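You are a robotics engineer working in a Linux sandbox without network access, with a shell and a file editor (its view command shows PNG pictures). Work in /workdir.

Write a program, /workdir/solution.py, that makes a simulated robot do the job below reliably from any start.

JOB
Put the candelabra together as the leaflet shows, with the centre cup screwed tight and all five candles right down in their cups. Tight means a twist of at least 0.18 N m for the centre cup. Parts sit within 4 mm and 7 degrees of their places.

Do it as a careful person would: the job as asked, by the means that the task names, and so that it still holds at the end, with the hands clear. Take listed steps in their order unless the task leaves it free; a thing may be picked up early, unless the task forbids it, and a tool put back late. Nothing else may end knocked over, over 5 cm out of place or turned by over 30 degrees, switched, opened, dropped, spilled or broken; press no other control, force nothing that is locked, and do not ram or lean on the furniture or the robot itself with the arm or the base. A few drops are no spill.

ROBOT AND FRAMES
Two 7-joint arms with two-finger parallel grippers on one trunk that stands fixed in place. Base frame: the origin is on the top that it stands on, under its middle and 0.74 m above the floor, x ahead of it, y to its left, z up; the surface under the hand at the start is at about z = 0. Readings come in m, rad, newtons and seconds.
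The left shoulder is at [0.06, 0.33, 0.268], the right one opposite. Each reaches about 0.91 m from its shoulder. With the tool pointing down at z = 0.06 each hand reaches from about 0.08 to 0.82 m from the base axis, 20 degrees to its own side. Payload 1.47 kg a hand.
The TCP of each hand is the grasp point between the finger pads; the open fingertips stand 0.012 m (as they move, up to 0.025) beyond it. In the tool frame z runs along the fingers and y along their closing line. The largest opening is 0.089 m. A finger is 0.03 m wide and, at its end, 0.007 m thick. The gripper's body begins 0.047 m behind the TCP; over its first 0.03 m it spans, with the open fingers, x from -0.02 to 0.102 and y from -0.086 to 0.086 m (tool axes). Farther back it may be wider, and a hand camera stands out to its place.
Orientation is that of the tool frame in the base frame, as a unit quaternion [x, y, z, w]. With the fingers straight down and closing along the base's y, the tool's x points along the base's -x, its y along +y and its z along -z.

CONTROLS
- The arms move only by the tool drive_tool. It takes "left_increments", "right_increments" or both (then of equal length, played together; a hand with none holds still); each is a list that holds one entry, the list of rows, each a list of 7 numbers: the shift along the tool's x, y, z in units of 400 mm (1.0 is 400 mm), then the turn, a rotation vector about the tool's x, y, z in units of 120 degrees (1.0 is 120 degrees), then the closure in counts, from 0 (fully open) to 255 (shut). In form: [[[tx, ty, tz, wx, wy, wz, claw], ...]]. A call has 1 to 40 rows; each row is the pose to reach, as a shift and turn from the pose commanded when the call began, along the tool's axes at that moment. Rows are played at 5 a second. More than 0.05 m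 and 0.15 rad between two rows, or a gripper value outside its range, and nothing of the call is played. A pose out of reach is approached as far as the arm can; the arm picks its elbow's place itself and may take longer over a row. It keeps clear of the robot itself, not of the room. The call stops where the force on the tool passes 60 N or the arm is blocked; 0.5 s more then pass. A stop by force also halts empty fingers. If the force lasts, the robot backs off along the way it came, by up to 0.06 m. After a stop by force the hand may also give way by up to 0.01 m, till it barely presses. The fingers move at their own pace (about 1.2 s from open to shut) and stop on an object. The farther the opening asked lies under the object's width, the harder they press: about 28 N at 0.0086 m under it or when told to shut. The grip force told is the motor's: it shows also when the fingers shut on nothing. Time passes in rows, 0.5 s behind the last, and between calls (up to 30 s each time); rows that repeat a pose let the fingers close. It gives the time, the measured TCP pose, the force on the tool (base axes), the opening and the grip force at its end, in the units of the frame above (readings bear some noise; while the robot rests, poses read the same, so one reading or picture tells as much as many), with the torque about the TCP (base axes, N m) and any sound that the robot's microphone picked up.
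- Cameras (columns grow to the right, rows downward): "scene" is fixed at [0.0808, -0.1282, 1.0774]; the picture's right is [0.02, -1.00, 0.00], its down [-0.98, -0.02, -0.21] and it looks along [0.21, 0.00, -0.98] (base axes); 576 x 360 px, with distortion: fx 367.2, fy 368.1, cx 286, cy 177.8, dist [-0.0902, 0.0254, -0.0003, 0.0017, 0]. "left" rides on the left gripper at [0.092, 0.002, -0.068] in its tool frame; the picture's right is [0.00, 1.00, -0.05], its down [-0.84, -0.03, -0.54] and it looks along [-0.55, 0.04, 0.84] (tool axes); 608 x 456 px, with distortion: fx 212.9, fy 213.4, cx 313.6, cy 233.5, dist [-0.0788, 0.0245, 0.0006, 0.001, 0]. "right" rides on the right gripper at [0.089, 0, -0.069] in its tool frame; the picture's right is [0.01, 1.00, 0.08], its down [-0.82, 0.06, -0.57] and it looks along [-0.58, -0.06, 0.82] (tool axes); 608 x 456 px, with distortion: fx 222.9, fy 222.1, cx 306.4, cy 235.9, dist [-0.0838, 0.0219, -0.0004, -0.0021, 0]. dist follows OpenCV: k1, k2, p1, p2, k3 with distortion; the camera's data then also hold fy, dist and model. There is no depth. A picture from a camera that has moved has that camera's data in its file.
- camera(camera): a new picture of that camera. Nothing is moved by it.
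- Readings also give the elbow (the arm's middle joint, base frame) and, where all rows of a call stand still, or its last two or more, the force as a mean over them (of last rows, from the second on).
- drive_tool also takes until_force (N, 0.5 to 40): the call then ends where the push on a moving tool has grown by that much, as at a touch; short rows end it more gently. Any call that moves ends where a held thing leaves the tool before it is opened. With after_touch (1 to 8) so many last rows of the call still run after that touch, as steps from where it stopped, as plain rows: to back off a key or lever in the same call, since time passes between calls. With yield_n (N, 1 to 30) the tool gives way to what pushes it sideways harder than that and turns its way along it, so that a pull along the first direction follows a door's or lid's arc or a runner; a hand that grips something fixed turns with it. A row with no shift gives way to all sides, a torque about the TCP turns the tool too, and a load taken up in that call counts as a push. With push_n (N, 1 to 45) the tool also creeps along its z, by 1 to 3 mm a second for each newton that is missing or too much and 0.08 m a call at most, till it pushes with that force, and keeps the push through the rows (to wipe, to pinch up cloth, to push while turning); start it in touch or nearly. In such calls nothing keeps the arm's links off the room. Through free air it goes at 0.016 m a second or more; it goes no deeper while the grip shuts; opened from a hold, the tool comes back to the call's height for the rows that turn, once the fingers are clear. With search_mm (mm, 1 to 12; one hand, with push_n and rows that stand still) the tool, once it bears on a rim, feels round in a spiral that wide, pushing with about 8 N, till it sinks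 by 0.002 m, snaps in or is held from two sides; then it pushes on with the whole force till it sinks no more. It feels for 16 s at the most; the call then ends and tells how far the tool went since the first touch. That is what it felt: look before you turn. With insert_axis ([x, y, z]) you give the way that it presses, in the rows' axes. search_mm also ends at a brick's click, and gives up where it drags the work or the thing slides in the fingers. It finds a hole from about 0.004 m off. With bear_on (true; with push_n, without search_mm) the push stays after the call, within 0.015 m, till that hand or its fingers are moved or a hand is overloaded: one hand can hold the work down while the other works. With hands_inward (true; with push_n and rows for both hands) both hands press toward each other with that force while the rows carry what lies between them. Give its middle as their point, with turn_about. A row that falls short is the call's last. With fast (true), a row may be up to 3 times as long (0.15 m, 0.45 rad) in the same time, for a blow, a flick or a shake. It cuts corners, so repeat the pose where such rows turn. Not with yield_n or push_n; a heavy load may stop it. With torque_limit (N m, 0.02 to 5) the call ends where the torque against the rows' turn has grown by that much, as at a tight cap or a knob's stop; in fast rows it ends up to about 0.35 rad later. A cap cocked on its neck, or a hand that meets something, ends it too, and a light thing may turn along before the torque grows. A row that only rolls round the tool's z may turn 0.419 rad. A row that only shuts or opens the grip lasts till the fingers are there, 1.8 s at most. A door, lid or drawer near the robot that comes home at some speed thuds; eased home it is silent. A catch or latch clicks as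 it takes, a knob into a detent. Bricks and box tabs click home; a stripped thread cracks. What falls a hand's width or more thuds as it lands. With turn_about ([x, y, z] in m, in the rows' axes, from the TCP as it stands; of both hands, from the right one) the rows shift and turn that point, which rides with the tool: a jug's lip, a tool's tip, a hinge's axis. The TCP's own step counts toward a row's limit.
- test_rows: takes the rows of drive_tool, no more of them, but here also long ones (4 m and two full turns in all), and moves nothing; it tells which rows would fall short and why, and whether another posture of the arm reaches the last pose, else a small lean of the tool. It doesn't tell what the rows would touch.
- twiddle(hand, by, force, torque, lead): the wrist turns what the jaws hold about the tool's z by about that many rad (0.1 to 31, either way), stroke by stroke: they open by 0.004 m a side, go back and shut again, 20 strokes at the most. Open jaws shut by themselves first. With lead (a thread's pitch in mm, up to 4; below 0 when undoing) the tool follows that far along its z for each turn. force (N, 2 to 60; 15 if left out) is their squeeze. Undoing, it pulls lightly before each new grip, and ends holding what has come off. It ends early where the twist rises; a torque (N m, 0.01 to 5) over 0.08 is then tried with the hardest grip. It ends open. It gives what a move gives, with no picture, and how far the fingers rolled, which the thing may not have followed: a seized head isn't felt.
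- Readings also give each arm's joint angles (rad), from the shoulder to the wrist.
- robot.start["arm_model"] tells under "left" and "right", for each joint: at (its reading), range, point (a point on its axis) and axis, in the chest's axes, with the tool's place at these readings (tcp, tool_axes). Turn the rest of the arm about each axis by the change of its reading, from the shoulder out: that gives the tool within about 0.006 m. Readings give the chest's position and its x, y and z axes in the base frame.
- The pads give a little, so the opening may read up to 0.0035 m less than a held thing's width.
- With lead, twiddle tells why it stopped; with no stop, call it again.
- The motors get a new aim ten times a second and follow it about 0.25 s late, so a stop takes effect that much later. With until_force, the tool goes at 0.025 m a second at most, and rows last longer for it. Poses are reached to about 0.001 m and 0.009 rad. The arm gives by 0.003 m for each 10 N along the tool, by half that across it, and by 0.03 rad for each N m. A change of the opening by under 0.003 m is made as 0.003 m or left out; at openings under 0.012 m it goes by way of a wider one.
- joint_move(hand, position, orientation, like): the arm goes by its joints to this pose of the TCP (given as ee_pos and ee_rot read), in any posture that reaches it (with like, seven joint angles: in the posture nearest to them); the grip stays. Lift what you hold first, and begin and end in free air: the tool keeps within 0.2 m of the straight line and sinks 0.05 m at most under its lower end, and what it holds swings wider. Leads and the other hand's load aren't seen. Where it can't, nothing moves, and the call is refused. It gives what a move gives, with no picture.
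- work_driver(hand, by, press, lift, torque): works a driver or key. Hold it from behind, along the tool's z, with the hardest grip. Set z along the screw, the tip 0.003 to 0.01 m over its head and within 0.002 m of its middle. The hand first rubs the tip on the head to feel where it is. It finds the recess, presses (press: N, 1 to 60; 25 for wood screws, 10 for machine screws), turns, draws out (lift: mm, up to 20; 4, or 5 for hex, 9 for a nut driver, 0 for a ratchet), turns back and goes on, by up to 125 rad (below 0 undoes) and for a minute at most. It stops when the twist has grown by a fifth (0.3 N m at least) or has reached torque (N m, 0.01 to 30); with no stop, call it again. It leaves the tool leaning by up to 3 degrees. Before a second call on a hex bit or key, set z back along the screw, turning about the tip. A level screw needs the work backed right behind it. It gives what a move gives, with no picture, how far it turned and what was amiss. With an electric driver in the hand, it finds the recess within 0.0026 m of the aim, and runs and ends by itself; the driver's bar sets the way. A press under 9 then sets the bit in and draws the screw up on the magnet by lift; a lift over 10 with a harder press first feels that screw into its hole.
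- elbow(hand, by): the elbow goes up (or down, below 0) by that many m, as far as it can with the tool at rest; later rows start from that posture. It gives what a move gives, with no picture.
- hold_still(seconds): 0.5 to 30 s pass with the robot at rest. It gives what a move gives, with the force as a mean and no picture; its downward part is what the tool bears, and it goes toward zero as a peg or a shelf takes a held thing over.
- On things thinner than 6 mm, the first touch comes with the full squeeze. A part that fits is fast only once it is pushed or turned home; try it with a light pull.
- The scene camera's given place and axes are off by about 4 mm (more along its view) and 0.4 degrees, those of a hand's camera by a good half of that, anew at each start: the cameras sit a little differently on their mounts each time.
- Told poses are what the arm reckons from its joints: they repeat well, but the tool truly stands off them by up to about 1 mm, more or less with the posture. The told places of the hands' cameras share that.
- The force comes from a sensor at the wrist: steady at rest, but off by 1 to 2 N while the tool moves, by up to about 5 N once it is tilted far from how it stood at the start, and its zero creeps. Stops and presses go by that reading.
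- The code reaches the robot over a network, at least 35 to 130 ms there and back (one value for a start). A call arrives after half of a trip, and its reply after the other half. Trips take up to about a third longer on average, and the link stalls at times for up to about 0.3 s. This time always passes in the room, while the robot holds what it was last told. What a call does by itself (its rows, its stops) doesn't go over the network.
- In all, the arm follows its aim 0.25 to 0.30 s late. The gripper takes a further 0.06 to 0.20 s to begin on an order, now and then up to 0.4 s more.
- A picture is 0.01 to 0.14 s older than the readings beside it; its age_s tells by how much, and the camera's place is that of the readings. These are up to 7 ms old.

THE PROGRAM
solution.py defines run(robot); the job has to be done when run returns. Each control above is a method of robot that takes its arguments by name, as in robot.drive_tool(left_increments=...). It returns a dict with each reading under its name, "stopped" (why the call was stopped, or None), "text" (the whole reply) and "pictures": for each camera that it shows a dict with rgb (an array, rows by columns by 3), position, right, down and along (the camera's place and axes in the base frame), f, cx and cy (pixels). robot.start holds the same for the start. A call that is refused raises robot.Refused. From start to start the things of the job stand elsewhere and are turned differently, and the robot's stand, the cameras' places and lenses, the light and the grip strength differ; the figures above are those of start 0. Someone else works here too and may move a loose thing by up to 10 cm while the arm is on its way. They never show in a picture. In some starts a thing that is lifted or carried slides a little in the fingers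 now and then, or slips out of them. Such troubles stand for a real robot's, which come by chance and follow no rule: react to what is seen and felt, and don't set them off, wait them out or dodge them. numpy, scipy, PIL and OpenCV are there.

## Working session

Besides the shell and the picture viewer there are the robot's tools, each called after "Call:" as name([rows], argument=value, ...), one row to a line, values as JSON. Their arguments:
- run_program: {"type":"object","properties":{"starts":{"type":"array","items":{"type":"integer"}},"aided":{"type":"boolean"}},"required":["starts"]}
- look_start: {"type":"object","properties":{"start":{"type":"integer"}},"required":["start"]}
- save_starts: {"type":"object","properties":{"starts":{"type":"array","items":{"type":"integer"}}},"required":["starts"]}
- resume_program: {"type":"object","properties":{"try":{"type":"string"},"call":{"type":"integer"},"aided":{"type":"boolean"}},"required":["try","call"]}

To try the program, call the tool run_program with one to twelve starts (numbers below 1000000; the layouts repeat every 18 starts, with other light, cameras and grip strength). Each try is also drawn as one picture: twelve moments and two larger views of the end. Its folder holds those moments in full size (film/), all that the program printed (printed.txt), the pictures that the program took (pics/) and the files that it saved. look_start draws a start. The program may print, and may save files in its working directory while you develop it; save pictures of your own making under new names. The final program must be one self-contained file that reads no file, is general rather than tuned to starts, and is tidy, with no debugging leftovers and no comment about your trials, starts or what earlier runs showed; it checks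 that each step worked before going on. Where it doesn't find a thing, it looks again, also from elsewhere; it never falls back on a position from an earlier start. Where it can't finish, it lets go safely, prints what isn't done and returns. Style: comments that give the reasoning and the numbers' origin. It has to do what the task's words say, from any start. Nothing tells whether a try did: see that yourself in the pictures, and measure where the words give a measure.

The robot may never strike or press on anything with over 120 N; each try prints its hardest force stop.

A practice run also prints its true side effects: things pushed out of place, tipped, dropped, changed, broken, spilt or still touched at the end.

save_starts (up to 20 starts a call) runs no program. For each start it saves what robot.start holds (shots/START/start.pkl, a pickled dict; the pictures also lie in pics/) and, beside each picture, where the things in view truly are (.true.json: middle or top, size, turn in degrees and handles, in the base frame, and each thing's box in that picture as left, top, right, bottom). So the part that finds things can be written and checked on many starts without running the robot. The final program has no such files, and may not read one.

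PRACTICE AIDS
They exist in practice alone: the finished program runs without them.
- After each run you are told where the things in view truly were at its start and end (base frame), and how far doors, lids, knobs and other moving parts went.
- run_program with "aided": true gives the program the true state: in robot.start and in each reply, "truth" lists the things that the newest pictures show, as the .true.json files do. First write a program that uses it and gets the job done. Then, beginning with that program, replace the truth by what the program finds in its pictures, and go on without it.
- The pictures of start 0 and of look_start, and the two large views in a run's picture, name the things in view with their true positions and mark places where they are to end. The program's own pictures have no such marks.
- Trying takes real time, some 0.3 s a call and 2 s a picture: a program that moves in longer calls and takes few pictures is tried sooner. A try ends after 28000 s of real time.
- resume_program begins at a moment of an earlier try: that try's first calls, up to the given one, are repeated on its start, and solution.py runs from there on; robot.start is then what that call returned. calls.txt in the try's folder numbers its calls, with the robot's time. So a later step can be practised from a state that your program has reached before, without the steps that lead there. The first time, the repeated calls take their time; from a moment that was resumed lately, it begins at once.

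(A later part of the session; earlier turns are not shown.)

```bash
cd /workdir && cat src/p4_find.py src/p5_look.py
```

```text
# ---------------------------------------------------------------------------
# Finding the parts
# ---------------------------------------------------------------------------

UPRIGHT, LYING, INVERTED = np.eye(4), turn(X, np.pi / 2), turn(X, np.pi)
# How each part can rest, and the turn about the vertical after which it looks the same from afar (0: round).
RESTS = {FOOT: [(UPRIGHT, 0)],
         LONG: [(UPRIGHT, np.pi), (LYING, 2 * np.pi)],
         SHORT: [(UPRIGHT, np.pi), (LYING, 2 * np.pi)],
         CANDLE: [(UPRIGHT, 0)] + [(LYING @ turn(X, prop), 2 * np.pi) for prop in (0, 0.3, -0.3)],  # one end on the block
         PAN: [(UPRIGHT, 0), (INVERTED, 0)],
         CUP: [(UPRIGHT, 0), (INVERTED, 0), (LYING, 2 * np.pi)],
         BEAD: [(UPRIGHT, 0), (LYING, np.pi)]}


def rested(shape, poses, level):
    """The poses raised or lowered till the part's lowest point is at that level."""
    return shift((level - carry(poses, shape.points)[..., 2].min(-1))[..., None] * Z) @ poses


def may_be(colour, tints):
    """Which tints may be of that colour. The ranges overlap, since hues and light vary."""
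    # Redness is about 0.65 for wax and 0.05 for metal; yellowness about 0.75 for brass and 0.3 for silver.
    redness, yellowness = tints[..., 0] - 0.4 * tints[..., 1], tints[..., 1]
    return {"red": redness > 0.32, "gold": (redness < 0.45) & (yellowness > 0.42),
            "silver": (redness < 0.3) & (yellowness < 0.52)}[colour]


def has_its_colour(thing, views):
    spots = np.concatenate([sample(np.dstack([view.tints, view.cloth]), view.project(thing.cloud)) for view in views])
    return spots[:, 3].mean() < 0.7 and may_be(thing.shape.colour, np.median(spots[spots[:, 3] < 0.8], 0))


class Plan:
    """The table from above: where do the pictures agree that something stands, and where something red?"""

    CELL = 0.003

    def __init__(self, table, views, known):
        self.table = table
        xs, ys = 0.38 + span(0.48, self.CELL), span(0.85, self.CELL)
        self.cells = lattice(xs, ys, [table.level]).reshape(len(xs), len(ys), 3)
        within = table.inset(self.cells) > 0.02  # the foot of a wall is no part
        for thing in known:  # left out, so that a part right beside one still stands out
            low = thing.cloud[thing.cloud[:, 2] < table.level + 0.045]
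            near = norm((self.cells - thing.middle)[..., :2]) < thing.shape.radius + 0.01
            within[near] &= cKDTree(low[:, :2]).query(self.cells[near][:, :2])[0] > 5 * MM
        # One slice cuts all that lies on the table, two more cut standing candles.
        points = self.cells[within] + np.array([0.01, 0.035, 0.09])[:, None, None] * Z
        votes = np.zeros(points.shape)
        for view in views:
            pixels = view.project(points)
            framed = view.frames(pixels)
            column, row = pixels[framed].round().astype(int).T
            votes[framed] += np.c_[np.ones(len(row)), view.cloth[row, column], may_be("red", view.tints[row, column])]
        bare, red = np.moveaxis(votes[..., 1:] / (votes[..., :1] + 0.1), -1, 0)
        solid = (1 - 2.5 * bare).clip(0, None)
        self.solid, self.red_low, self.red_high = np.zeros((3, len(xs), len(ys)), np.float32)
        self.solid[within], self.red_low[within], self.red_high[within] = solid[0], (solid * red)[0], (solid * red)[1:].min(0)

    def proposals(self, shape, rest, period, count):
        """Poses at which the part's footprint is best filled and best set off from its surroundings."""
        poses = rested(shape, turn(Z, np.arange(0, period or 1e-3, 0.008 / shape.radius)) @ rest @ shift(-shape.middle), 0)
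        half = int(shape.radius / self.CELL) + 8
        # Shadows and blur widen what isn't cloth by about two cells.
        layer, halo = (self.solid, 2.3) if shape is not CANDLE else (self.red_low if period else self.red_high, 1)
        scores = []
        for points in carry(poses, shape.points):
            outside = np.ones((2 * half + 1,) * 2, bool)
            outside[tuple((points[:, :2].T / self.CELL).round().astype(int) + half)] = False
            inner = ndimage.binary_fill_holes(ndimage.distance_transform_edt(outside) <= halo)
            ring = ndimage.binary_dilation(inner, iterations=3) & ~inner
            scores.append(cv2.filter2D(layer, -1, inner / inner.sum() - ring / ring.sum()))
        best = ndimage.gaussian_filter(np.max(scores, 0), 1)
        peaks = (best == ndimage.maximum_filter(best, 9)) & (best > 0.1)
        order = np.argsort(-best[peaks])[:count]
        return shift(self.cells[peaks][order]) @ poses[np.argmax(scores, 0)[peaks][order]]


def fineness(view, point):
    """Pixels to a metre at that point."""
    return view.focal[0] / norm(point - view.eye)


def clearest(thing, views, count):
    """The views that show the thing whole and largest."""
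    def merit(view):
        return (view.shows(thing.cloud).mean() - 0.5) * fineness(view, thing.middle) * unit(view.eye - thing.middle)[2]

    merits = np.array([merit(view) for view in views])
    return [views[i] for i in np.argsort(-merits)[:count] if merits[i] > 0]


def seek(group, views, reach, swing=0.0, others=()):
    """Shift the group along the table and turn it about the vertical to where it agrees best, coarse to fine."""
    pixel = 1 / max(fineness(view, group[0].middle) for view in views)
    radius = max(thing.shape.radius for thing in group)
    while reach > 1.5 * pixel:
        step = max(reach / 8, pixel)
        x, y, yaw = lattice(span(reach, step), span(reach, step), span(swing, 2 * step / radius)).T
        motions = shift(np.c_[x, y, 0 * x]) @ about(group[0].middle, turn(Z, yaw))
        best = motions[agreement(group, views, motions, others, blur=0.5 * step / pixel, most=150).argmax()]
        for thing in group:
            thing.pose = best @ thing.pose
        reach, swing = 1.4 * step, min(swing, 3 * step / radius)


def track(group, views, others, reach, swing=0.0):
    """Fit things that rest on the table anew, near where they were. Tells how well they agree then."""
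    if group[0].shape is CANDLE:  # its lower end may be hidden in the block
        views = [view.near(carry(group[0].pose, 0.1 * Z), 0.075) for view in views]
    seek(group, views, reach, swing, others)
    refine(group, views, [2 * MM, 2 * MM, 0, 0, 0, min(swing, 3 * DEG)], others, reaches=(2.5, 1.5))
    return agreement(group, views, others=others)[0]


def overlap(thing, others):
    """Whether a thing would stand within one of the others."""
    tree = cKDTree(thing.cloud)
    return any(norm(other.middle - thing.middle) < 0.015 or (tree.query(other.cloud)[0] < 3 * MM).sum() > 12
               for other in others if other is not thing)


def candidates(shape, plan, views, others):
    """Things of this shape that the pictures may show, with their agreement, the likeliest first."""
    found = []
    for rest, period in RESTS[shape]:
        for pose in plan.proposals(shape, rest, period, 4 if shape.radius > 0.08 else 20):
            thing = Thing(shape, pose)
            shown = clearest(thing, views, 4)
            if shown and not overlap(thing, others) and has_its_colour(thing, shown):
                seek([thing], shown, 0.012, 0.016 / shape.radius if period else 0)
                # From afar a pan looks the same either way up; upright is the likelier.
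                found.append((agreement([thing], shown)[0] - 0.15 * (rest is INVERTED), thing))
    # Where the map shows something tall, it is more likely a tin or an arm's base.
    return sorted(found, key=lambda pair: plan.table.height_at(pair[1].middle) / 2 - pair[0])


# ---------------------------------------------------------------------------
# Looking round
# ---------------------------------------------------------------------------

KIT = {LONG: 1, SHORT: 1, PAN: 4, BEAD: 1, CANDLE: 5, CUP: 1}
BRANCHES = (LONG, SHORT)
# The least agreement at which a part counts as seen: well over half of what it gives in its true place.
SEEN = {FOOT: 0.3, LONG: 0.3, SHORT: 0.3, PAN: 0.5, BEAD: 0.42, CANDLE: 0.47, CUP: 0.28}
STUD_TOP = 0.161


def upright(thing):
    return thing.pose[2, 2] > 0.9


def round_from_above(thing):
    return thing.shape not in BRANCHES and abs(thing.pose[2, 2]) > 0.9


def plumb(arm, point):
    """The tool at that point, straight down and rolled as it is now."""
    return shift(point) @ turn(Z, heading(arm.pose[:3, 1]) - np.pi / 2) @ DOWN


class Lookout(Planner):
    """Finds the parts and keeps their places up to date."""

    def __init__(self, robot):
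        super().__init__(robot)
        self.foot, self.built = None, []  # built: the foot and all that is on it

    def look_round(self):
        """Roll each hand on the spot, to learn how far the table extends before the arms go anywhere."""
        for arm in self.arms:
            start = arm.pose
            for roll in (110 * DEG, -110 * DEG):
                with contextlib.suppress(NoWay):
                    self.travel(arm, start @ turn(Z, roll), yielding=True)
                    self.table.carve(arm.look())

    def survey(self, again):
        """Pictures of the whole table; each time again they are taken from another side."""
        views, bearing = [], again * 2.1 if again else None
        for arm in self.arms[::-1]:
            for row, y in enumerate((0.09, 0.29, 0.5)):
                for x in (0.58, 0.38, 0.18)[::(-1) ** row]:
                    point = np.array([x, np.sign(arm.shoulder[1]) * y, self.table.level])
                    if self.table.inset(point) > 0:
                        views.append(self.look_at(point, 0.4, [arm], bearing) or self.look_at(point, 0.45, None, bearing))
        return [view for view in views if view]

    def circle(self, point, distances, arms=None):
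        """Pictures of a point from all round, one for each distance."""
        views = (self.look_at(point, distance, arms, 2 * np.pi * index / len(distances))
                 for index, distance in enumerate(distances))
        return [view for view in views if view]

    def identify(self, thing):
        """Tell from close by how a small part lies, and how well it agrees then."""
        shape, others = thing.shape, [t for t in self.things if t is not thing]
        views = self.circle(thing.middle, [0.2] * 3) or self.circle(thing.middle, [0.3] * 3)
        best = (0, thing.pose)
        for rest, period in RESTS[shape] if views else ():
            for yaw in np.arange(0, period or 1, np.pi / 3):
                pose = shift(thing.middle) @ turn(Z, yaw) @ rest @ shift(-shape.middle)
                guess = Thing(shape, rested(shape, pose, self.table.level))
                score = track([guess], views, others, 0.015, np.pi / 6 * bool(period))
                if shape is CANDLE:  # it may stand in the block, or lean on it
                    refine([guess], views, [2 * MM, 2 * MM, 3 * MM, 3 * DEG, 3 * DEG, DEG], others)
                    score = track([guess], views, others, 0)
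                best = max(best, (score, guess.pose), key=lambda pair: pair[0])
        score, thing.pose = best
        return score

    def find(self, wanted, views, fallen=False):
        """Those parts of the wanted shapes that the pictures show; they join the known things."""
        plan, found = Plan(self.table, views, self.things), []
        for shape in dict.fromkeys(wanted):
            count, doubts = wanted.count(shape), 0
            for score, thing in candidates(shape, plan, views, self.things):
                if count == 0 or doubts == 4:
                    break
                if score < SEEN[shape] / 3 or overlap(thing, self.things):
                    continue
                self.things.append(thing)
                if shape.radius < 0.08 and (fallen or shape is CUP or score < SEEN[shape] or not upright(thing)):
                    score = self.identify(thing)
                elif shape is CANDLE:  # the holes of its block end 4 mm above the table
                    thing.pose = shift(4 * MM * Z) @ thing.pose
                elif score < SEEN[shape] and (close := self.circle(thing.middle, [0.3] * 2)):
                    score = track([thing], close, self.things, 0.01, 4 * DEG)
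                if score < SEEN[shape] or overlap(thing, self.things):
                    self.things.remove(thing)
                    doubts += 1
                else:
                    self.table.claim(thing)
                    found.append(thing)
                    count -= 1
        return found

    def find_again(self, thing):
        """Search for a thing that isn't where it was: first close by, then all over the table."""
        group = self.built if thing is self.foot else [thing]
        last = thing.middle * (1, 1, 0) + self.table.level * Z
        for attempt in range(4):
            # While the hands look for it, it stays among the obstacles.
            views = self.survey(attempt - 1) if attempt else self.circle(last, [0.42] * 4)
            self.things = [t for t in self.things if t not in group]
            try:
                found = self.find([thing.shape], views, fallen=True)
            finally:
                self.things += group
            if found:
                self.things.remove(found[0])
                return found[0].pose
        raise Hopeless(f"the {thing.shape.name} is nowhere to be seen")

    def sight_post(self, views):
        """Find which way the foot's square post faces."""
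        post = [view.near(carry(self.foot.pose, 0.125 * Z), 0.03) for view in views]
        poses = self.foot.pose @ turn(Z, np.arange(-45, 45, 3) * DEG)
        scores = [agreement([Thing(FOOT, pose)], post)[0] for pose in poses]
        self.foot.pose = poses[ndimage.gaussian_filter1d(scores, 1, mode="wrap").argmax()]
        refine([self.foot], post, [0, 0, 0, 0, 0, 2 * DEG], reaches=(2, 1.5))

    def circle_post(self, arms=None):
        """Five sides, so that each picture sees the square at another angle."""
        return self.circle(carry(self.foot.pose, 0.13 * Z), (0.22, 0.15, 0.22, 0.15, 0.22), arms)

    def feel_level(self, arm):
        """Touch the foot's stud with the shut fingers: that gives the table's level."""
        over = plumb(arm, carry(self.foot.pose, (STUD_TOP + fingertip(0)) * Z))
        self.travel(arm, shift(0.02 * Z) @ over)
        arm.open_to(0)
        touched = arm.feel(shift(-0.008 * Z) @ over, 2, step=MM)
        level = place(arm.pose)[2] - fingertip(0) - STUD_TOP
        arm.move(shift(0.03 * Z) @ over)
        if not touched:
            raise Trouble("the foot's stud is not where it was seen")
        self.table.level, self.foot.pose = level, rested(FOOT, self.foot.pose, level)

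    def calibrate(self):
        """Learn how each hand's camera sits, from pictures all round the foot."""
        foot, taken = self.foot, []
        for arm in sorted(self.arms, key=lambda arm: norm(arm.shoulder - foot.middle)):
            arm.mount.error = np.eye(4)
            views = self.circle_post([arm])
            if len(views) < 2:
                continue
            seek([foot], views, 0.012)
            for _ in range(2):
                refine([foot], views, [5 * MM, 5 * MM, 5 * MM * (not taken), 0, 0, 0], mount=arm.mount, reaches=(5, 3, 2, 1.5))
                if not taken:
                    self.sight_post(views)
            if min(agreement([foot], [view])[0] for view in views) < SEEN[FOOT]:
                raise Trouble("the foot can't be made out clearly")
            if not taken:
                self.feel_level(arm)
                refine([foot], views, [2 * MM, 2 * MM, 0, 0, 0, 0], mount=arm.mount)
            taken += views
        self.sight_post(taken)

    def missing(self):
        return [shape for shape, count in KIT.items() for _ in range(count - sum(t.shape is shape for t in self.things))]

    def take_stock(self):
        """Find the foot, calibrate on it, then find the other parts."""
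        views = [arm.first_view for arm in self.arms]
        self.look_round()
        for again in range(4):
            with contextlib.suppress(Trouble):
                views = self.survey(again) + views * (again == 0)
                if not self.built:
                    self.things = []
                    for self.foot in self.find([FOOT], views):
                        self.calibrate()
                        self.built = [self.foot]
                if self.built and len(self.missing()) == len(self.find(self.missing(), views)):
                    return
        raise Hopeless("not found: " + ", ".join(shape.name for shape in (self.missing() if self.built else [FOOT])))

    def sight_stand(self, views):
        """Bring the place of the foot and all on it up to date. Tells whether it is still about there."""
        if not views:
            return False
        before = [thing.pose for thing in self.built]
        seek(self.built, views, 0.012, others=self.things)
        for thing in self.built:
            if thing.shape in BRANCHES:  # each has 6 degrees of play to either side on the post
                group = [thing] + [t for t in self.built if abs(carry(inv(thing.pose), t.middle)[0]) > 0.05]
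                swings = about(thing.middle, turn(Z, span(14 * DEG, 0.5 * DEG)))
                best = swings[agreement(group, views, swings, self.things, blur=1).argmax()]
                for member in group:
                    member.pose = best @ member.pose
                refine(group, views, [0, 0, 0, 0, 0, DEG], self.things, reaches=(2.5, 1.5))
        if track(self.built, views, self.things, 0, DEG * (len(self.built) > 1)) > SEEN[FOOT]:
            return True
        for thing, pose in zip(self.built, before):
            thing.pose = pose
        return False

    def regain_stand(self):
        """Make sure of the stand's place after a mishap, which may have shifted or turned it."""
        if self.sight_stand(self.circle(self.foot.middle, [0.35] * 2)):
            return
        motion = shift(place(self.find_again(self.foot)) - place(self.foot.pose))
        for thing in self.built:
            thing.pose = motion @ thing.pose
        bare = len(self.built) == 1
        views = self.circle_post() if bare else self.circle(self.foot.middle, [0.35] * 3)
        if views:
            track(self.built, views, self.things, 0.004, 0 if bare else np.pi)
        if not self.sight_stand(views):
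            raise Trouble("the foot can't be made out clearly")
        if bare:
            self.sight_post(views)
```

```bash
cd /workdir && cat src/p6_handle.py
```

```text
# ---------------------------------------------------------------------------
# Handling the parts
# ---------------------------------------------------------------------------

# Width between the pads, and the height on the part down to which the fingers reach:
# just clear of the table, of the cup's collar, and of the candles next door.
HOLDS = {LONG: (0.032, 0.003), SHORT: (0.032, 0.003), BEAD: (0.037, 0.003), PAN: (0.055, 0.002),
         CUP: (0.0285, 0.028), CANDLE: (0.021, 0.058)}
PLAY = 0.02  # the jaws open that much wider than the part
HOVER = 0.06  # the hand takes a last look from that far off
# Slants of the tool against a part's axis: to carry it upright, to stand it up, and to carry it lying.
CARRYING = np.array([0, 12, -12, 22, -22, 30, -30]) * DEG
RIGHTING = np.array([-33, 55, 62]) * DEG
LAYING = np.array([90, -90]) * DEG
STRAIGHT = CARRYING[:1]


def grasp(shape, slant):
    """The tool's pose in the part's frame. The pads, 30 mm wide, reach 15 mm past the part's axis."""
    width, floor = HOLDS[shape]
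    tool, ahead = turn(Y, slant) @ DOWN, -1 if slant > 0 else 1
    corners = carry(tool, lattice((-0.015, 0.015), [0], [fingertip(width)]))
    return shift([ahead * (0.015 - (ahead * corners[:, 0]).max()), 0, floor - corners[:, 2].min()]) @ tool


class Seat:
    """Where a part belongs on another, and how far above that place it comes free."""

    def __init__(self, part, base, offset, depth):
        self.part, self.base, self.offset, self.depth = part, base, offset, depth

    @property
    def pose(self):
        return self.base.pose @ self.offset

    @property
    def grips(self):
        """Whether the part is a candle stuck in its socket: pulling at it would lift the whole stand."""
        return self.part.shape is CANDLE and norm(place(self.part.pose) - place(self.pose)) < self.depth - 5 * MM


class Handler(Lookout):
    """Chooses hand and grasp, picks parts up and sets them down."""

    def __init__(self, robot):
        super().__init__(robot)
        # After each mishap more chance enters the choice, so that another grasp gets its turn.
        self.mishaps, self.chance = 0, np.random.default_rng(0)

    def tools(self, shape, poses, slant):
        """Tool poses that hold a part at these poses, raised if the fingers would graze the table."""
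        tools = poses @ grasp(shape, slant)
        lowest = carry(tools, lattice((-0.016, 0.016), [0], [fingertip(HOLDS[shape][0])]))[..., 2].min(-1)
        return shift((self.table.level + 0.002 - lowest).clip(0, None)[..., None] * Z) @ tools

    def efforts(self, thing, poses, slants, points=None):
        """For each hand, slant and pose of a thing: the least risk of holding it there, and that pose turned to suit."""
        shape = thing.shape
        points = self.obstacles([thing]) if points is None else points
        spun_poses = poses[:, None] @ turn(Z, np.arange(0, 360, 180 if shape in BRANCHES else 22.5) * DEG)
        costs = np.zeros((2, len(slants), *spun_poses.shape[:2]))
        for a, arm in enumerate(self.arms):
            risk = self.judge(arm, HOLDS[shape][0] + PLAY, points, alone=True)
            for s, slant in enumerate(slants):
                tools = self.tools(shape, spun_poses.reshape(-1, 4, 4), slant)
                cost = 9.0 * ((abs(tools[:, 2, 1]) > 0.2) | (tools[:, 2, 2] > -0.4))  # the jaws close level, from above
                for way in (0 * Z, -HOVER * tools[:, :3, 2], 2 * HOVER * Z):
                    left = cost < 2
                    if left.any():
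                        cost[left] = np.maximum(cost[left], risk((shift(way) @ tools)[left]))
                # Of equally safe grasps, take an upright one near the hand, at an easy distance from the shoulder.
                cost += 9 * (cost > TOO_RISKY) + 0.35 * abs(slant) * (slants is CARRYING) + 0.1 * arm.miss(tools)
                cost += 0.3 * abs(norm((place(tools) - arm.shoulder)[:, :2]) - 0.4)
                cost += 0.05 * self.mishaps * (self.chance.random(len(cost)) + self.chance.random())
                costs[a, s] = cost.reshape(len(poses), -1)
        return costs.min(-1), spun_poses[np.arange(len(poses)), costs.argmin(-1)]

    def spots(self, thing, rest):
        """Poses at which a part could be set down, away from the branches and best where both hands reach."""
        shape = thing.shape
        points = lattice(np.arange(0.1, 0.7, 0.04), span(0.68, 0.04), [0])
        room = cKDTree(self.obstacles([thing])[:, :2]).query(points[:, :2])[0] - shape.radius
        free = (room > 0.015) & (self.table.inset(points) > 0.12) & (norm((points - self.foot.middle)[:, :2]) > 0.19)
        points = points[free][np.argsort((norm(points - 0.3 * X) - 2 * room.clip(0, 0.05))[free])[:16]]
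        if len(points) == 0:
            raise NoWay("no room on the table")
        yaws = np.arange(1 if rest is UPRIGHT and shape not in BRANCHES else 8) * 45 * DEG
        poses = shift(points)[:, None] @ turn(Z, yaws) @ rest @ shift(-shape.middle)
        return rested(shape, poses.reshape(-1, 4, 4), self.table.level)

    def plan(self, seat, aside):
        """The next move of a part toward its seat: hand, slant, the part's pose now and at the goal, and if that is the seat."""
        part, points = seat.part, self.obstacles([seat.part])
        fitting, seated = self.efforts(part, seat.pose[None], STRAIGHT, points[norm((points - place(seat.pose))[:, :2]) > 0.021])
        moves = []

        def consider(slants, leaving, goals, final=False):
            taking, here = self.efforts(part, part.pose[None], slants)
            a, s, g = np.unravel_index((taking + leaving).argmin(), leaving.shape)
            moves.append(((taking + leaving).min(), self.arms[a], slants[s], here[a, s, 0], goals[a, s, g], final))

        def by_way_of(spots, slants, onward):
            """Each stop on the table, where a hand can take the part afresh, counts as a risk of 0.6."""
            leaving, goals = self.efforts(part, spots, slants)
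            consider(slants, leaving + onward + 0.6, goals)

        if upright(part) and not aside:
            consider(STRAIGHT, fitting, seated, final=True)
        if not moves or moves[0][0] > 1.1:
            spots = self.spots(part, UPRIGHT)
            onward = (self.efforts(part, spots, STRAIGHT)[0] + fitting).min((0, 1))
            by_way_of(spots, CARRYING if upright(part) else RIGHTING, onward)
            if not upright(part) and moves[0][0] > 1.9:
                spots = self.spots(part, LYING)
                by_way_of(spots, LAYING, self.efforts(part, spots, RIGHTING)[0].min((0, 1)) + onward.min() + 0.6)
        cost, *move = min(moves, key=lambda move: move[0])
        if cost > 9:
            raise NoWay(f"neither hand gets at the {part.shape.name}")
        return move

    def take(self, arm, thing, slant):
        """Shut the fingers on a thing, after a last look at it."""
        shape = thing.shape
        arm.open_to(HOLDS[shape][0] + PLAY)
        for _ in range(3):
            self.travel(arm, self.tools(shape, thing.pose, slant) @ shift(-HOVER * Z))
            before, swing = thing.pose, 0 if round_from_above(thing) else 0.01 / shape.radius
            if track([thing], [arm.look()], self.things, 0.015, swing) < SEEN[shape]:
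                thing.pose = before
                raise Trouble(f"the {shape.name} is not where it was")
            if norm(carry(before, shape.cloud) - thing.cloud).max() < 6 * MM:
                break
        tool = self.tools(shape, thing.pose, slant)
        if arm.feel(tool, 5) or arm.miss(tool) > 3 * MM:
            raise Trouble(f"the {arm.name} hand met something on its way to the {shape.name}")
        arm.open_to(0)
        # The pads give, so the opening may read up to 3.5 mm under the part's width.
        if not -5 * MM < arm.opening - HOLDS[shape][0] < 3 * MM:
            raise Trouble(f"the {shape.name} is not between the fingers as it should be")
        arm.held, arm.grip, arm.width = thing, inv(arm.pose) @ thing.pose, arm.opening
        arm.grip[1, 3] = 0  # the jaws centre it

    def pick(self, arm, thing, slant):
        self.take(arm, thing, slant)
        arm.move(shift(HOVER * Z) @ arm.aim)

    def sight_held(self, arm, view):
        """Measure how the part sits between the pads, where it may have slid or swivelled."""
        thing, tool = arm.held, arm.pose
        pads, swivel = tool @ shift(0.015 * Z), 3 * DEG * (thing.shape in BRANCHES)
        x, z, pitch, yaw = lattice(span(6 * MM, 1.5 * MM), np.arange(-3, 13, 1.5) * MM, span(8 * DEG, 4 * DEG),
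                                   span(2 * swivel, 2 * DEG)).T
        motions = pads @ shift(np.c_[x, 0 * x, z]) @ turn(Y, pitch) @ turn(Z, yaw) @ inv(pads)
        slid = Thing(thing.shape, motions[agreement([thing], [view], motions, blur=1.5).argmax()] @ thing.pose)
        refine([thing], [view], [MM, MM, 0, DEG, 2 * DEG, swivel], frame=pads)
        refine([slid], [view], [MM, MM, MM, DEG, 2 * DEG, swivel], frame=pads)
        # One picture tells depth poorly, so a slide counts only if it fits clearly better.
        if agreement([slid], [view])[0] > agreement([thing], [view])[0] + 0.04:
            thing.pose = slid.pose
        arm.grip = inv(tool) @ thing.pose

    def let_go(self, arm):
        arm.held = None
        arm.open_to(arm.opening + PLAY)
        arm.move(arm.aim @ shift(-0.07 * Z))

    def set_down(self, arm, goal):
        thing = arm.held
        self.travel(arm, shift(0.04 * Z) @ goal @ inv(arm.grip))
        self.sight_held(arm, arm.look())
        tool = goal @ inv(arm.grip)
        arm.move(shift(0.02 * Z) @ tool)
        arm.feel(shift(-3 * MM * Z) @ tool, 3, step=1.5 * MM)
        self.let_go(arm)
        thing.pose = goal

    def put_away(self, arm):
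        """Set the held part down on any free spot; if there is no way to one, gently on what is below it."""
        thing = arm.held
        slant = np.arctan2(arm.grip[0, 2], -arm.grip[2, 2])
        for rest in (UPRIGHT, LYING):
            costs, goals = (result[self.arms.index(arm), 0] for result in self.efforts(thing, self.spots(thing, rest), [slant]))
            for index in np.argsort(costs)[:min(4, (costs < 9).sum())]:
                with contextlib.suppress(NoWay):
                    self.set_down(arm, goals[index])
                    return
        arm.feel(rested(thing.shape, thing.pose, self.table.level - 3 * MM) @ inv(arm.grip), 3)
        self.let_go(arm)

    def free_hands(self):
        """Back the hands out of whatever they are at, and set down what they hold."""
        for arm in self.arms:
            low = place(arm.pose)[2] < 0.28
            if low and not arm.held and arm.claw == 255:
                arm.open_to(arm.opening + PLAY)
            if low:
                arm.feel(shift(HOVER * Z) @ arm.aim if arm.held else arm.aim @ shift(-HOVER * Z), 12)
            if arm.held:
                self.put_away(arm)
```

```bash
cd /workdir && cat src/p7_job.py
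```

```text
# ---------------------------------------------------------------------------
# The job
# ---------------------------------------------------------------------------

SEATED = 2.5 * MM  # a part no higher than this is down; the job allows 4 mm
THREAD = 5.3 * MM  # the centre cup drops onto its stud till this much is left to screw
# Twists in N m. The job asks for 0.18, and the wrist reads to about 0.03.
TIGHT, TIGHTEST = 0.21, 0.26


class Job(Handler):
    def __init__(self, robot):
        super().__init__(robot)
        self.seats, self.tight = [], False

    def lay_out(self):
        """The seats in the leaflet's order. Candles go from low to high; of like parts, those by the foot go first."""
        nearest = sorted(self.things, key=lambda thing: norm(thing.middle - self.foot.middle))
        (long,), (short,), pans, (bead,), candles, (cup,) = ([t for t in nearest if t.shape is shape] for shape in KIT)
        stack = ((long, 0.095, 0), (bead, 0.111, 0), (short, 0.133, np.pi / 2), (cup, 0.149, 0))
        seats = [Seat(part, self.foot, shift(z * Z) @ turn(Z, yaw), STUD_TOP - z) for part, z, yaw in stack]
        sockets = [(long, -0.115), (long, 0.115), (short, -0.085), (short, 0.085)]
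        for parts, z in ((pans, 0.0178), (candles, 0.022)):
            seats += [Seat(part, base, shift([x, 0, z]), 0.042 - z) for part, (base, x) in zip(parts, sockets)]
        return seats + [Seat(candles[4], cup, shift(0.026 * Z), 0.02)]

    def access(self, part):
        return self.efforts(part, part.pose[None], CARRYING if upright(part) else LAYING)[0].min()

    def rehearse(self):
        """For each seat, the risk of picking its part up once all the earlier ones are in place, and the seat's pose."""
        before, results = [seat.part.pose for seat in self.seats], []
        for seat in self.seats:
            results.append((self.access(seat.part), seat.pose))
            seat.part.pose = seat.pose
        for seat, pose in zip(self.seats, before):
            seat.part.pose = pose
        return results

    def prepare(self):
        """Find everything, choose the way of the long branch, stand up what lies and move what it would overhang."""
        self.take_stock()
        self.seats, options = self.lay_out(), []
        for _ in range(2):
            self.foot.pose = self.foot.pose @ turn(Z, np.pi / 2)
            options.append((self.rehearse(), self.foot.pose))
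        results, self.foot.pose = min(options, key=lambda option: sum(min(risk, 1) for risk, _ in option[0]))
        for seat, (risk, pose) in zip(self.seats, results):
            if not upright(seat.part) or risk > self.access(seat.part) + 0.4:
                self.persist(self.set_aside, Seat(seat.part, self.foot, inv(self.foot.pose) @ pose, seat.depth))

    def persist(self, step, seat):
        """Repeat a step till it reports success, and look things over after each mishap."""
        self.mishaps, trouble = 0, None
        for _ in range(12):
            try:
                if trouble:
                    self.recover(seat)
                trouble = None
                if step(seat):
                    return
            except Trouble as mishap:
                self.mishaps, trouble = self.mishaps + 1, mishap
        raise Hopeless(str(trouble or f"no progress with the {seat.part.shape.name}"))

    def recover(self, seat):
        """Empty the hands, and see where the stand and the part are now."""
        part = seat.part
        self.free_hands()
        self.regain_stand()
        if part in self.built:
            return
        last = part.pose
        if norm((part.middle - place(seat.pose))[:2]) < 0.04 and self.gauge(seat, self.circle_seat(seat)) is not None:
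            return
        part.pose = rested(part.shape, last, self.table.level)
        part.pose = self.find_again(part)

    def set_aside(self, seat):
        arm, slant, seat.part.pose, goal, _ = self.plan(seat, aside=True)
        self.pick(arm, seat.part, slant)
        self.set_down(arm, goal)
        return upright(seat.part)

    def advance(self, seat):
        """Bring a part one move nearer to its seat. Tells whether it sits there."""
        part = seat.part
        if part in self.built:
            return True
        arm, slant, part.pose, goal, final = self.plan(seat, aside=False)
        if seat.grips:
            self.take(arm, part, slant)
            self.lower(arm, seat, shift(place(seat.pose) - place(part.pose)) @ arm.aim)
        elif final:
            self.pick(arm, part, slant)
            self.insert(arm, seat, inv(seat.pose) @ goal)
        else:
            self.pick(arm, part, slant)
            self.set_down(arm, goal)
            return False
        if part.shape is CUP:
            self.run_down(arm)
        self.let_go(arm)
        self.gauge(seat, [arm.look()])
        if part not in self.built:
            raise Trouble(f"the {part.shape.name} does not sit in its place")
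        return True

    def circle_seat(self, seat):
        return self.circle(carry(seat.pose, seat.part.shape.high[2] * Z), [0.2] * 3)

    def gauge(self, seat, views):
        """How far above its seat a part is seen, or None if it isn't there. If it is down, it counts as built in."""
        part = seat.part
        if not self.sight_stand(views):
            raise Trouble("the stand is not where it was")
        guess = Thing(part.shape, seat.pose @ turn(Z, heading((inv(seat.pose) @ part.pose)[:3, 0])))
        others = [thing for thing in self.things if thing is not part]
        rise, yaw = lattice(np.arange(-3 * MM, seat.depth + 4 * MM, MM), span(6 * DEG * (part.shape in BRANCHES), 0.75 * DEG)).T
        motions = shift(rise[:, None] * Z) @ about(guess.middle, turn(Z, yaw))
        guess.pose = motions[agreement([guess], views, motions, others, blur=0.8).argmax()] @ guess.pose
        lean = DEG * (part.shape is CANDLE)  # a candle has that much play in its socket
        refine([guess], views, [0.1 * MM, 0.1 * MM, MM, lean, lean, 0], others, frame=seat.pose @ shift(0.01 * Z), reaches=(3, 2, 1.5))
        self.built = [thing for thing in self.built if thing is not part]
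        if agreement([guess], views, others=others)[0] < 0.25:
            return None
        part.pose, rise = guess.pose, (place(guess.pose) - place(seat.pose))[2]
        if rise < SEATED:
            part.pose = shift(place(seat.pose) - place(part.pose)) @ part.pose
            self.built.append(part)
        return rise

    def sight_seat(self, arm, seat, above):
        """With the part in the hand, measure both it and its seat in the same pictures, so that their errors cancel."""
        part, views = arm.held, []
        for side in (-0.03, 0.03):  # from straight above, the part would hide its seat
            with contextlib.suppress(NoWay):
                self.travel(arm, above @ shift(side * Y))
                views.append(arm.look())
        if not views:
            raise NoWay(f"no way to the place of the {part.shape.name}")
        self.sight_held(arm, views[-1])
        for view in views:
            view.load = Thing(part.shape, view.tool @ arm.grip)
        self.things.remove(part)
        there = self.sight_stand(views)
        self.things.append(part)
        if not there:
            raise Trouble("the stand is not where it was")
        copies, mouth = [copy.copy(thing) for thing in self.built], carry(seat.pose, seat.depth * Z)
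        refine(copies, [view.near(mouth, 0.025) for view in views], [MM, MM, MM, 0, 0, 0], reaches=(3, 2, 1.5))
        return shift(place(copies[0].pose) - place(self.built[0].pose)) @ seat.pose

    def insert(self, arm, seat, spin):
        for swivel in (0, 5 * DEG, -5 * DEG):  # the post may face a little otherwise than it seemed
            above = shift((seat.depth + 0.045) * Z) @ seat.pose @ spin @ grasp(seat.part.shape, 0)
            target = self.sight_seat(arm, seat, above) @ spin @ turn(Z, swivel)
            home = target @ inv(arm.grip)
            self.travel(arm, shift((seat.depth + 0.02) * Z) @ home)
            if self.lower(arm, seat, shift(THREAD * (seat.part.shape is CUP) * Z) @ home) or seat.grips:
                return
            arm.move(shift((place(above) - place(arm.pose))[2] * Z) @ arm.pose)
        raise Trouble(f"the {seat.part.shape.name} does not go on")

    def lower(self, arm, seat, home):
        """Lower the held part onto its seat, feeling round wherever it rests on a rim. Tells whether it got down."""
        def rise():
            return (place(arm.pose) - place(home))[2]

        arm.feel(shift(-4 * MM * Z) @ home, 3, step=1.5 * MM)
        # At about 19 N on the long branch's end the stand would tip.
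        for push in (5, 7, 9, 11, 13):
            before = rise()
            if before > SEATED:
                arm.press(push, 3)
                if rise() > before - 1.5 * MM and not seat.grips:
                    arm.press(min(push, 8), 0.4, search_mm=3, insert_axis=(-arm.aim[2, :3]).tolist())
        if seat.grips:
            arm.press(10, 1.6)
        return rise() < SEATED

    def run_down(self, arm):
        """Spin the cup down its thread with a light grip."""
        arm.held = None
        arm.open_to(HOLDS[CUP][0] + 0.01)
        arm.move(plumb(arm, place(self.foot.pose) * (1, 1, 0) + place(arm.pose) * Z))
        # The stud is an M8, of 1.25 mm pitch, and takes a good four turns.
        for _ in range(4):
            if arm.note(self.robot.twiddle(hand=arm.name, by=4 * np.pi, force=15, lead=1.25, torque=0.08)):
                return
        raise Trouble("the centre cup turns without end")

    def tighten(self, seat):
        """Twist the cup by its collar, where the pads have most leverage, and read the torque at the wrist."""
        points = self.obstacles([seat.part])
        points = points[norm((points - place(seat.pose))[:, :2]) > 0.021]
        costs, poses = self.efforts(seat.part, seat.pose[None], STRAIGHT, points)
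        arm = self.arms[costs.argmin()]
        # The jaws close across the short branch, whose bows rise beside the collar.
        tools = seat.pose @ turn(Z, np.array([100, -80]) * DEG) @ shift((0.0155 + fingertip(0.034)) * Z) @ DOWN
        risk = self.judge(arm, 0.046, points, alone=True)
        tool = tools[(risk(tools) + risk(tools @ turn(Z, 24 * DEG)) + 0.1 * arm.miss(tools)).argmin()]
        arm.open_to(0.046)
        self.travel(arm, shift(HOVER * Z) @ tool)
        if arm.feel(tool, 5):
            raise Trouble("the hand met something beside the centre cup")
        idle, twists = arm.read("moment")[2], [0]
        arm.open_to(0)
        # By its own weight the foot may hold on the cloth to 0.2 N m only, so the hand presses it down.
        # Too much of that uses up the pads' friction; later tries vary it.
        push = (14, 22, 8)[self.mishaps % 3]
        arm.drive(np.array([arm.aim] * 5), push_n=push, bear_on=True)
        while len(twists) < 9 and np.mean(twists[-2:]) < TIGHTEST:
            arm.drive(np.array([arm.aim @ turn(Z, 3 * DEG)] * 3), push_n=push, bear_on=True)
            twists.append(arm.read("moment")[2] - idle)
            self.tight |= bool(np.mean(twists[-2:]) > TIGHT)
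        arm.drive(np.array([arm.aim] * 8), push_n=1)
        arm.aim = arm.pose
        self.let_go(arm)
        if not self.sight_stand([arm.look()]):
            self.regain_stand()
        if not self.tight:
            raise Trouble("the centre cup does not get tight")
        return True

    def inspect(self):
        """Look the candles over once more; the rest is locked by them and by the cup. What seems amiss gets a closer look."""
        views = self.circle(carry(self.foot.pose, 0.2 * Z), [0.25] * 3)
        for seat in self.seats:
            if seat.part.shape is CANDLE:
                self.gauge(seat, views)
            if seat.part not in self.built:
                self.gauge(seat, self.circle_seat(seat))

    def work(self):
        self.prepare()
        for _ in range(3):
            for seat in self.seats:
                self.persist(self.advance, seat)
                if seat.part.shape is CUP and not self.tight:
                    self.persist(self.tighten, seat)
            self.inspect()
            if not self.undone():
                return

    def undone(self):
        loose = [f"a {seat.part.shape.name} is not in its place" for seat in self.seats if seat.part not in self.built]
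        return (loose if self.seats else ["nothing is put together"]) + ["the centre cup is not tight"] * (not self.tight)

    def withdraw(self):
        """Leave the hands empty and well clear of the work."""
        with contextlib.suppress(Trouble):
            self.free_hands()
        for arm in self.arms if self.built else ():
            with contextlib.suppress(Trouble):
                self.park(arm, np.array([(*thing.middle, thing.shape.radius) for thing in self.built]))


def run(robot):
    job = Job(robot)
    try:
        job.work()
    except (Trouble, Hopeless) as trouble:
        print("Stopped:", trouble)
    job.withdraw()
    print("Not done: " + "; ".join(job.undone()) if job.undone() else "The candelabra is put together.")
```

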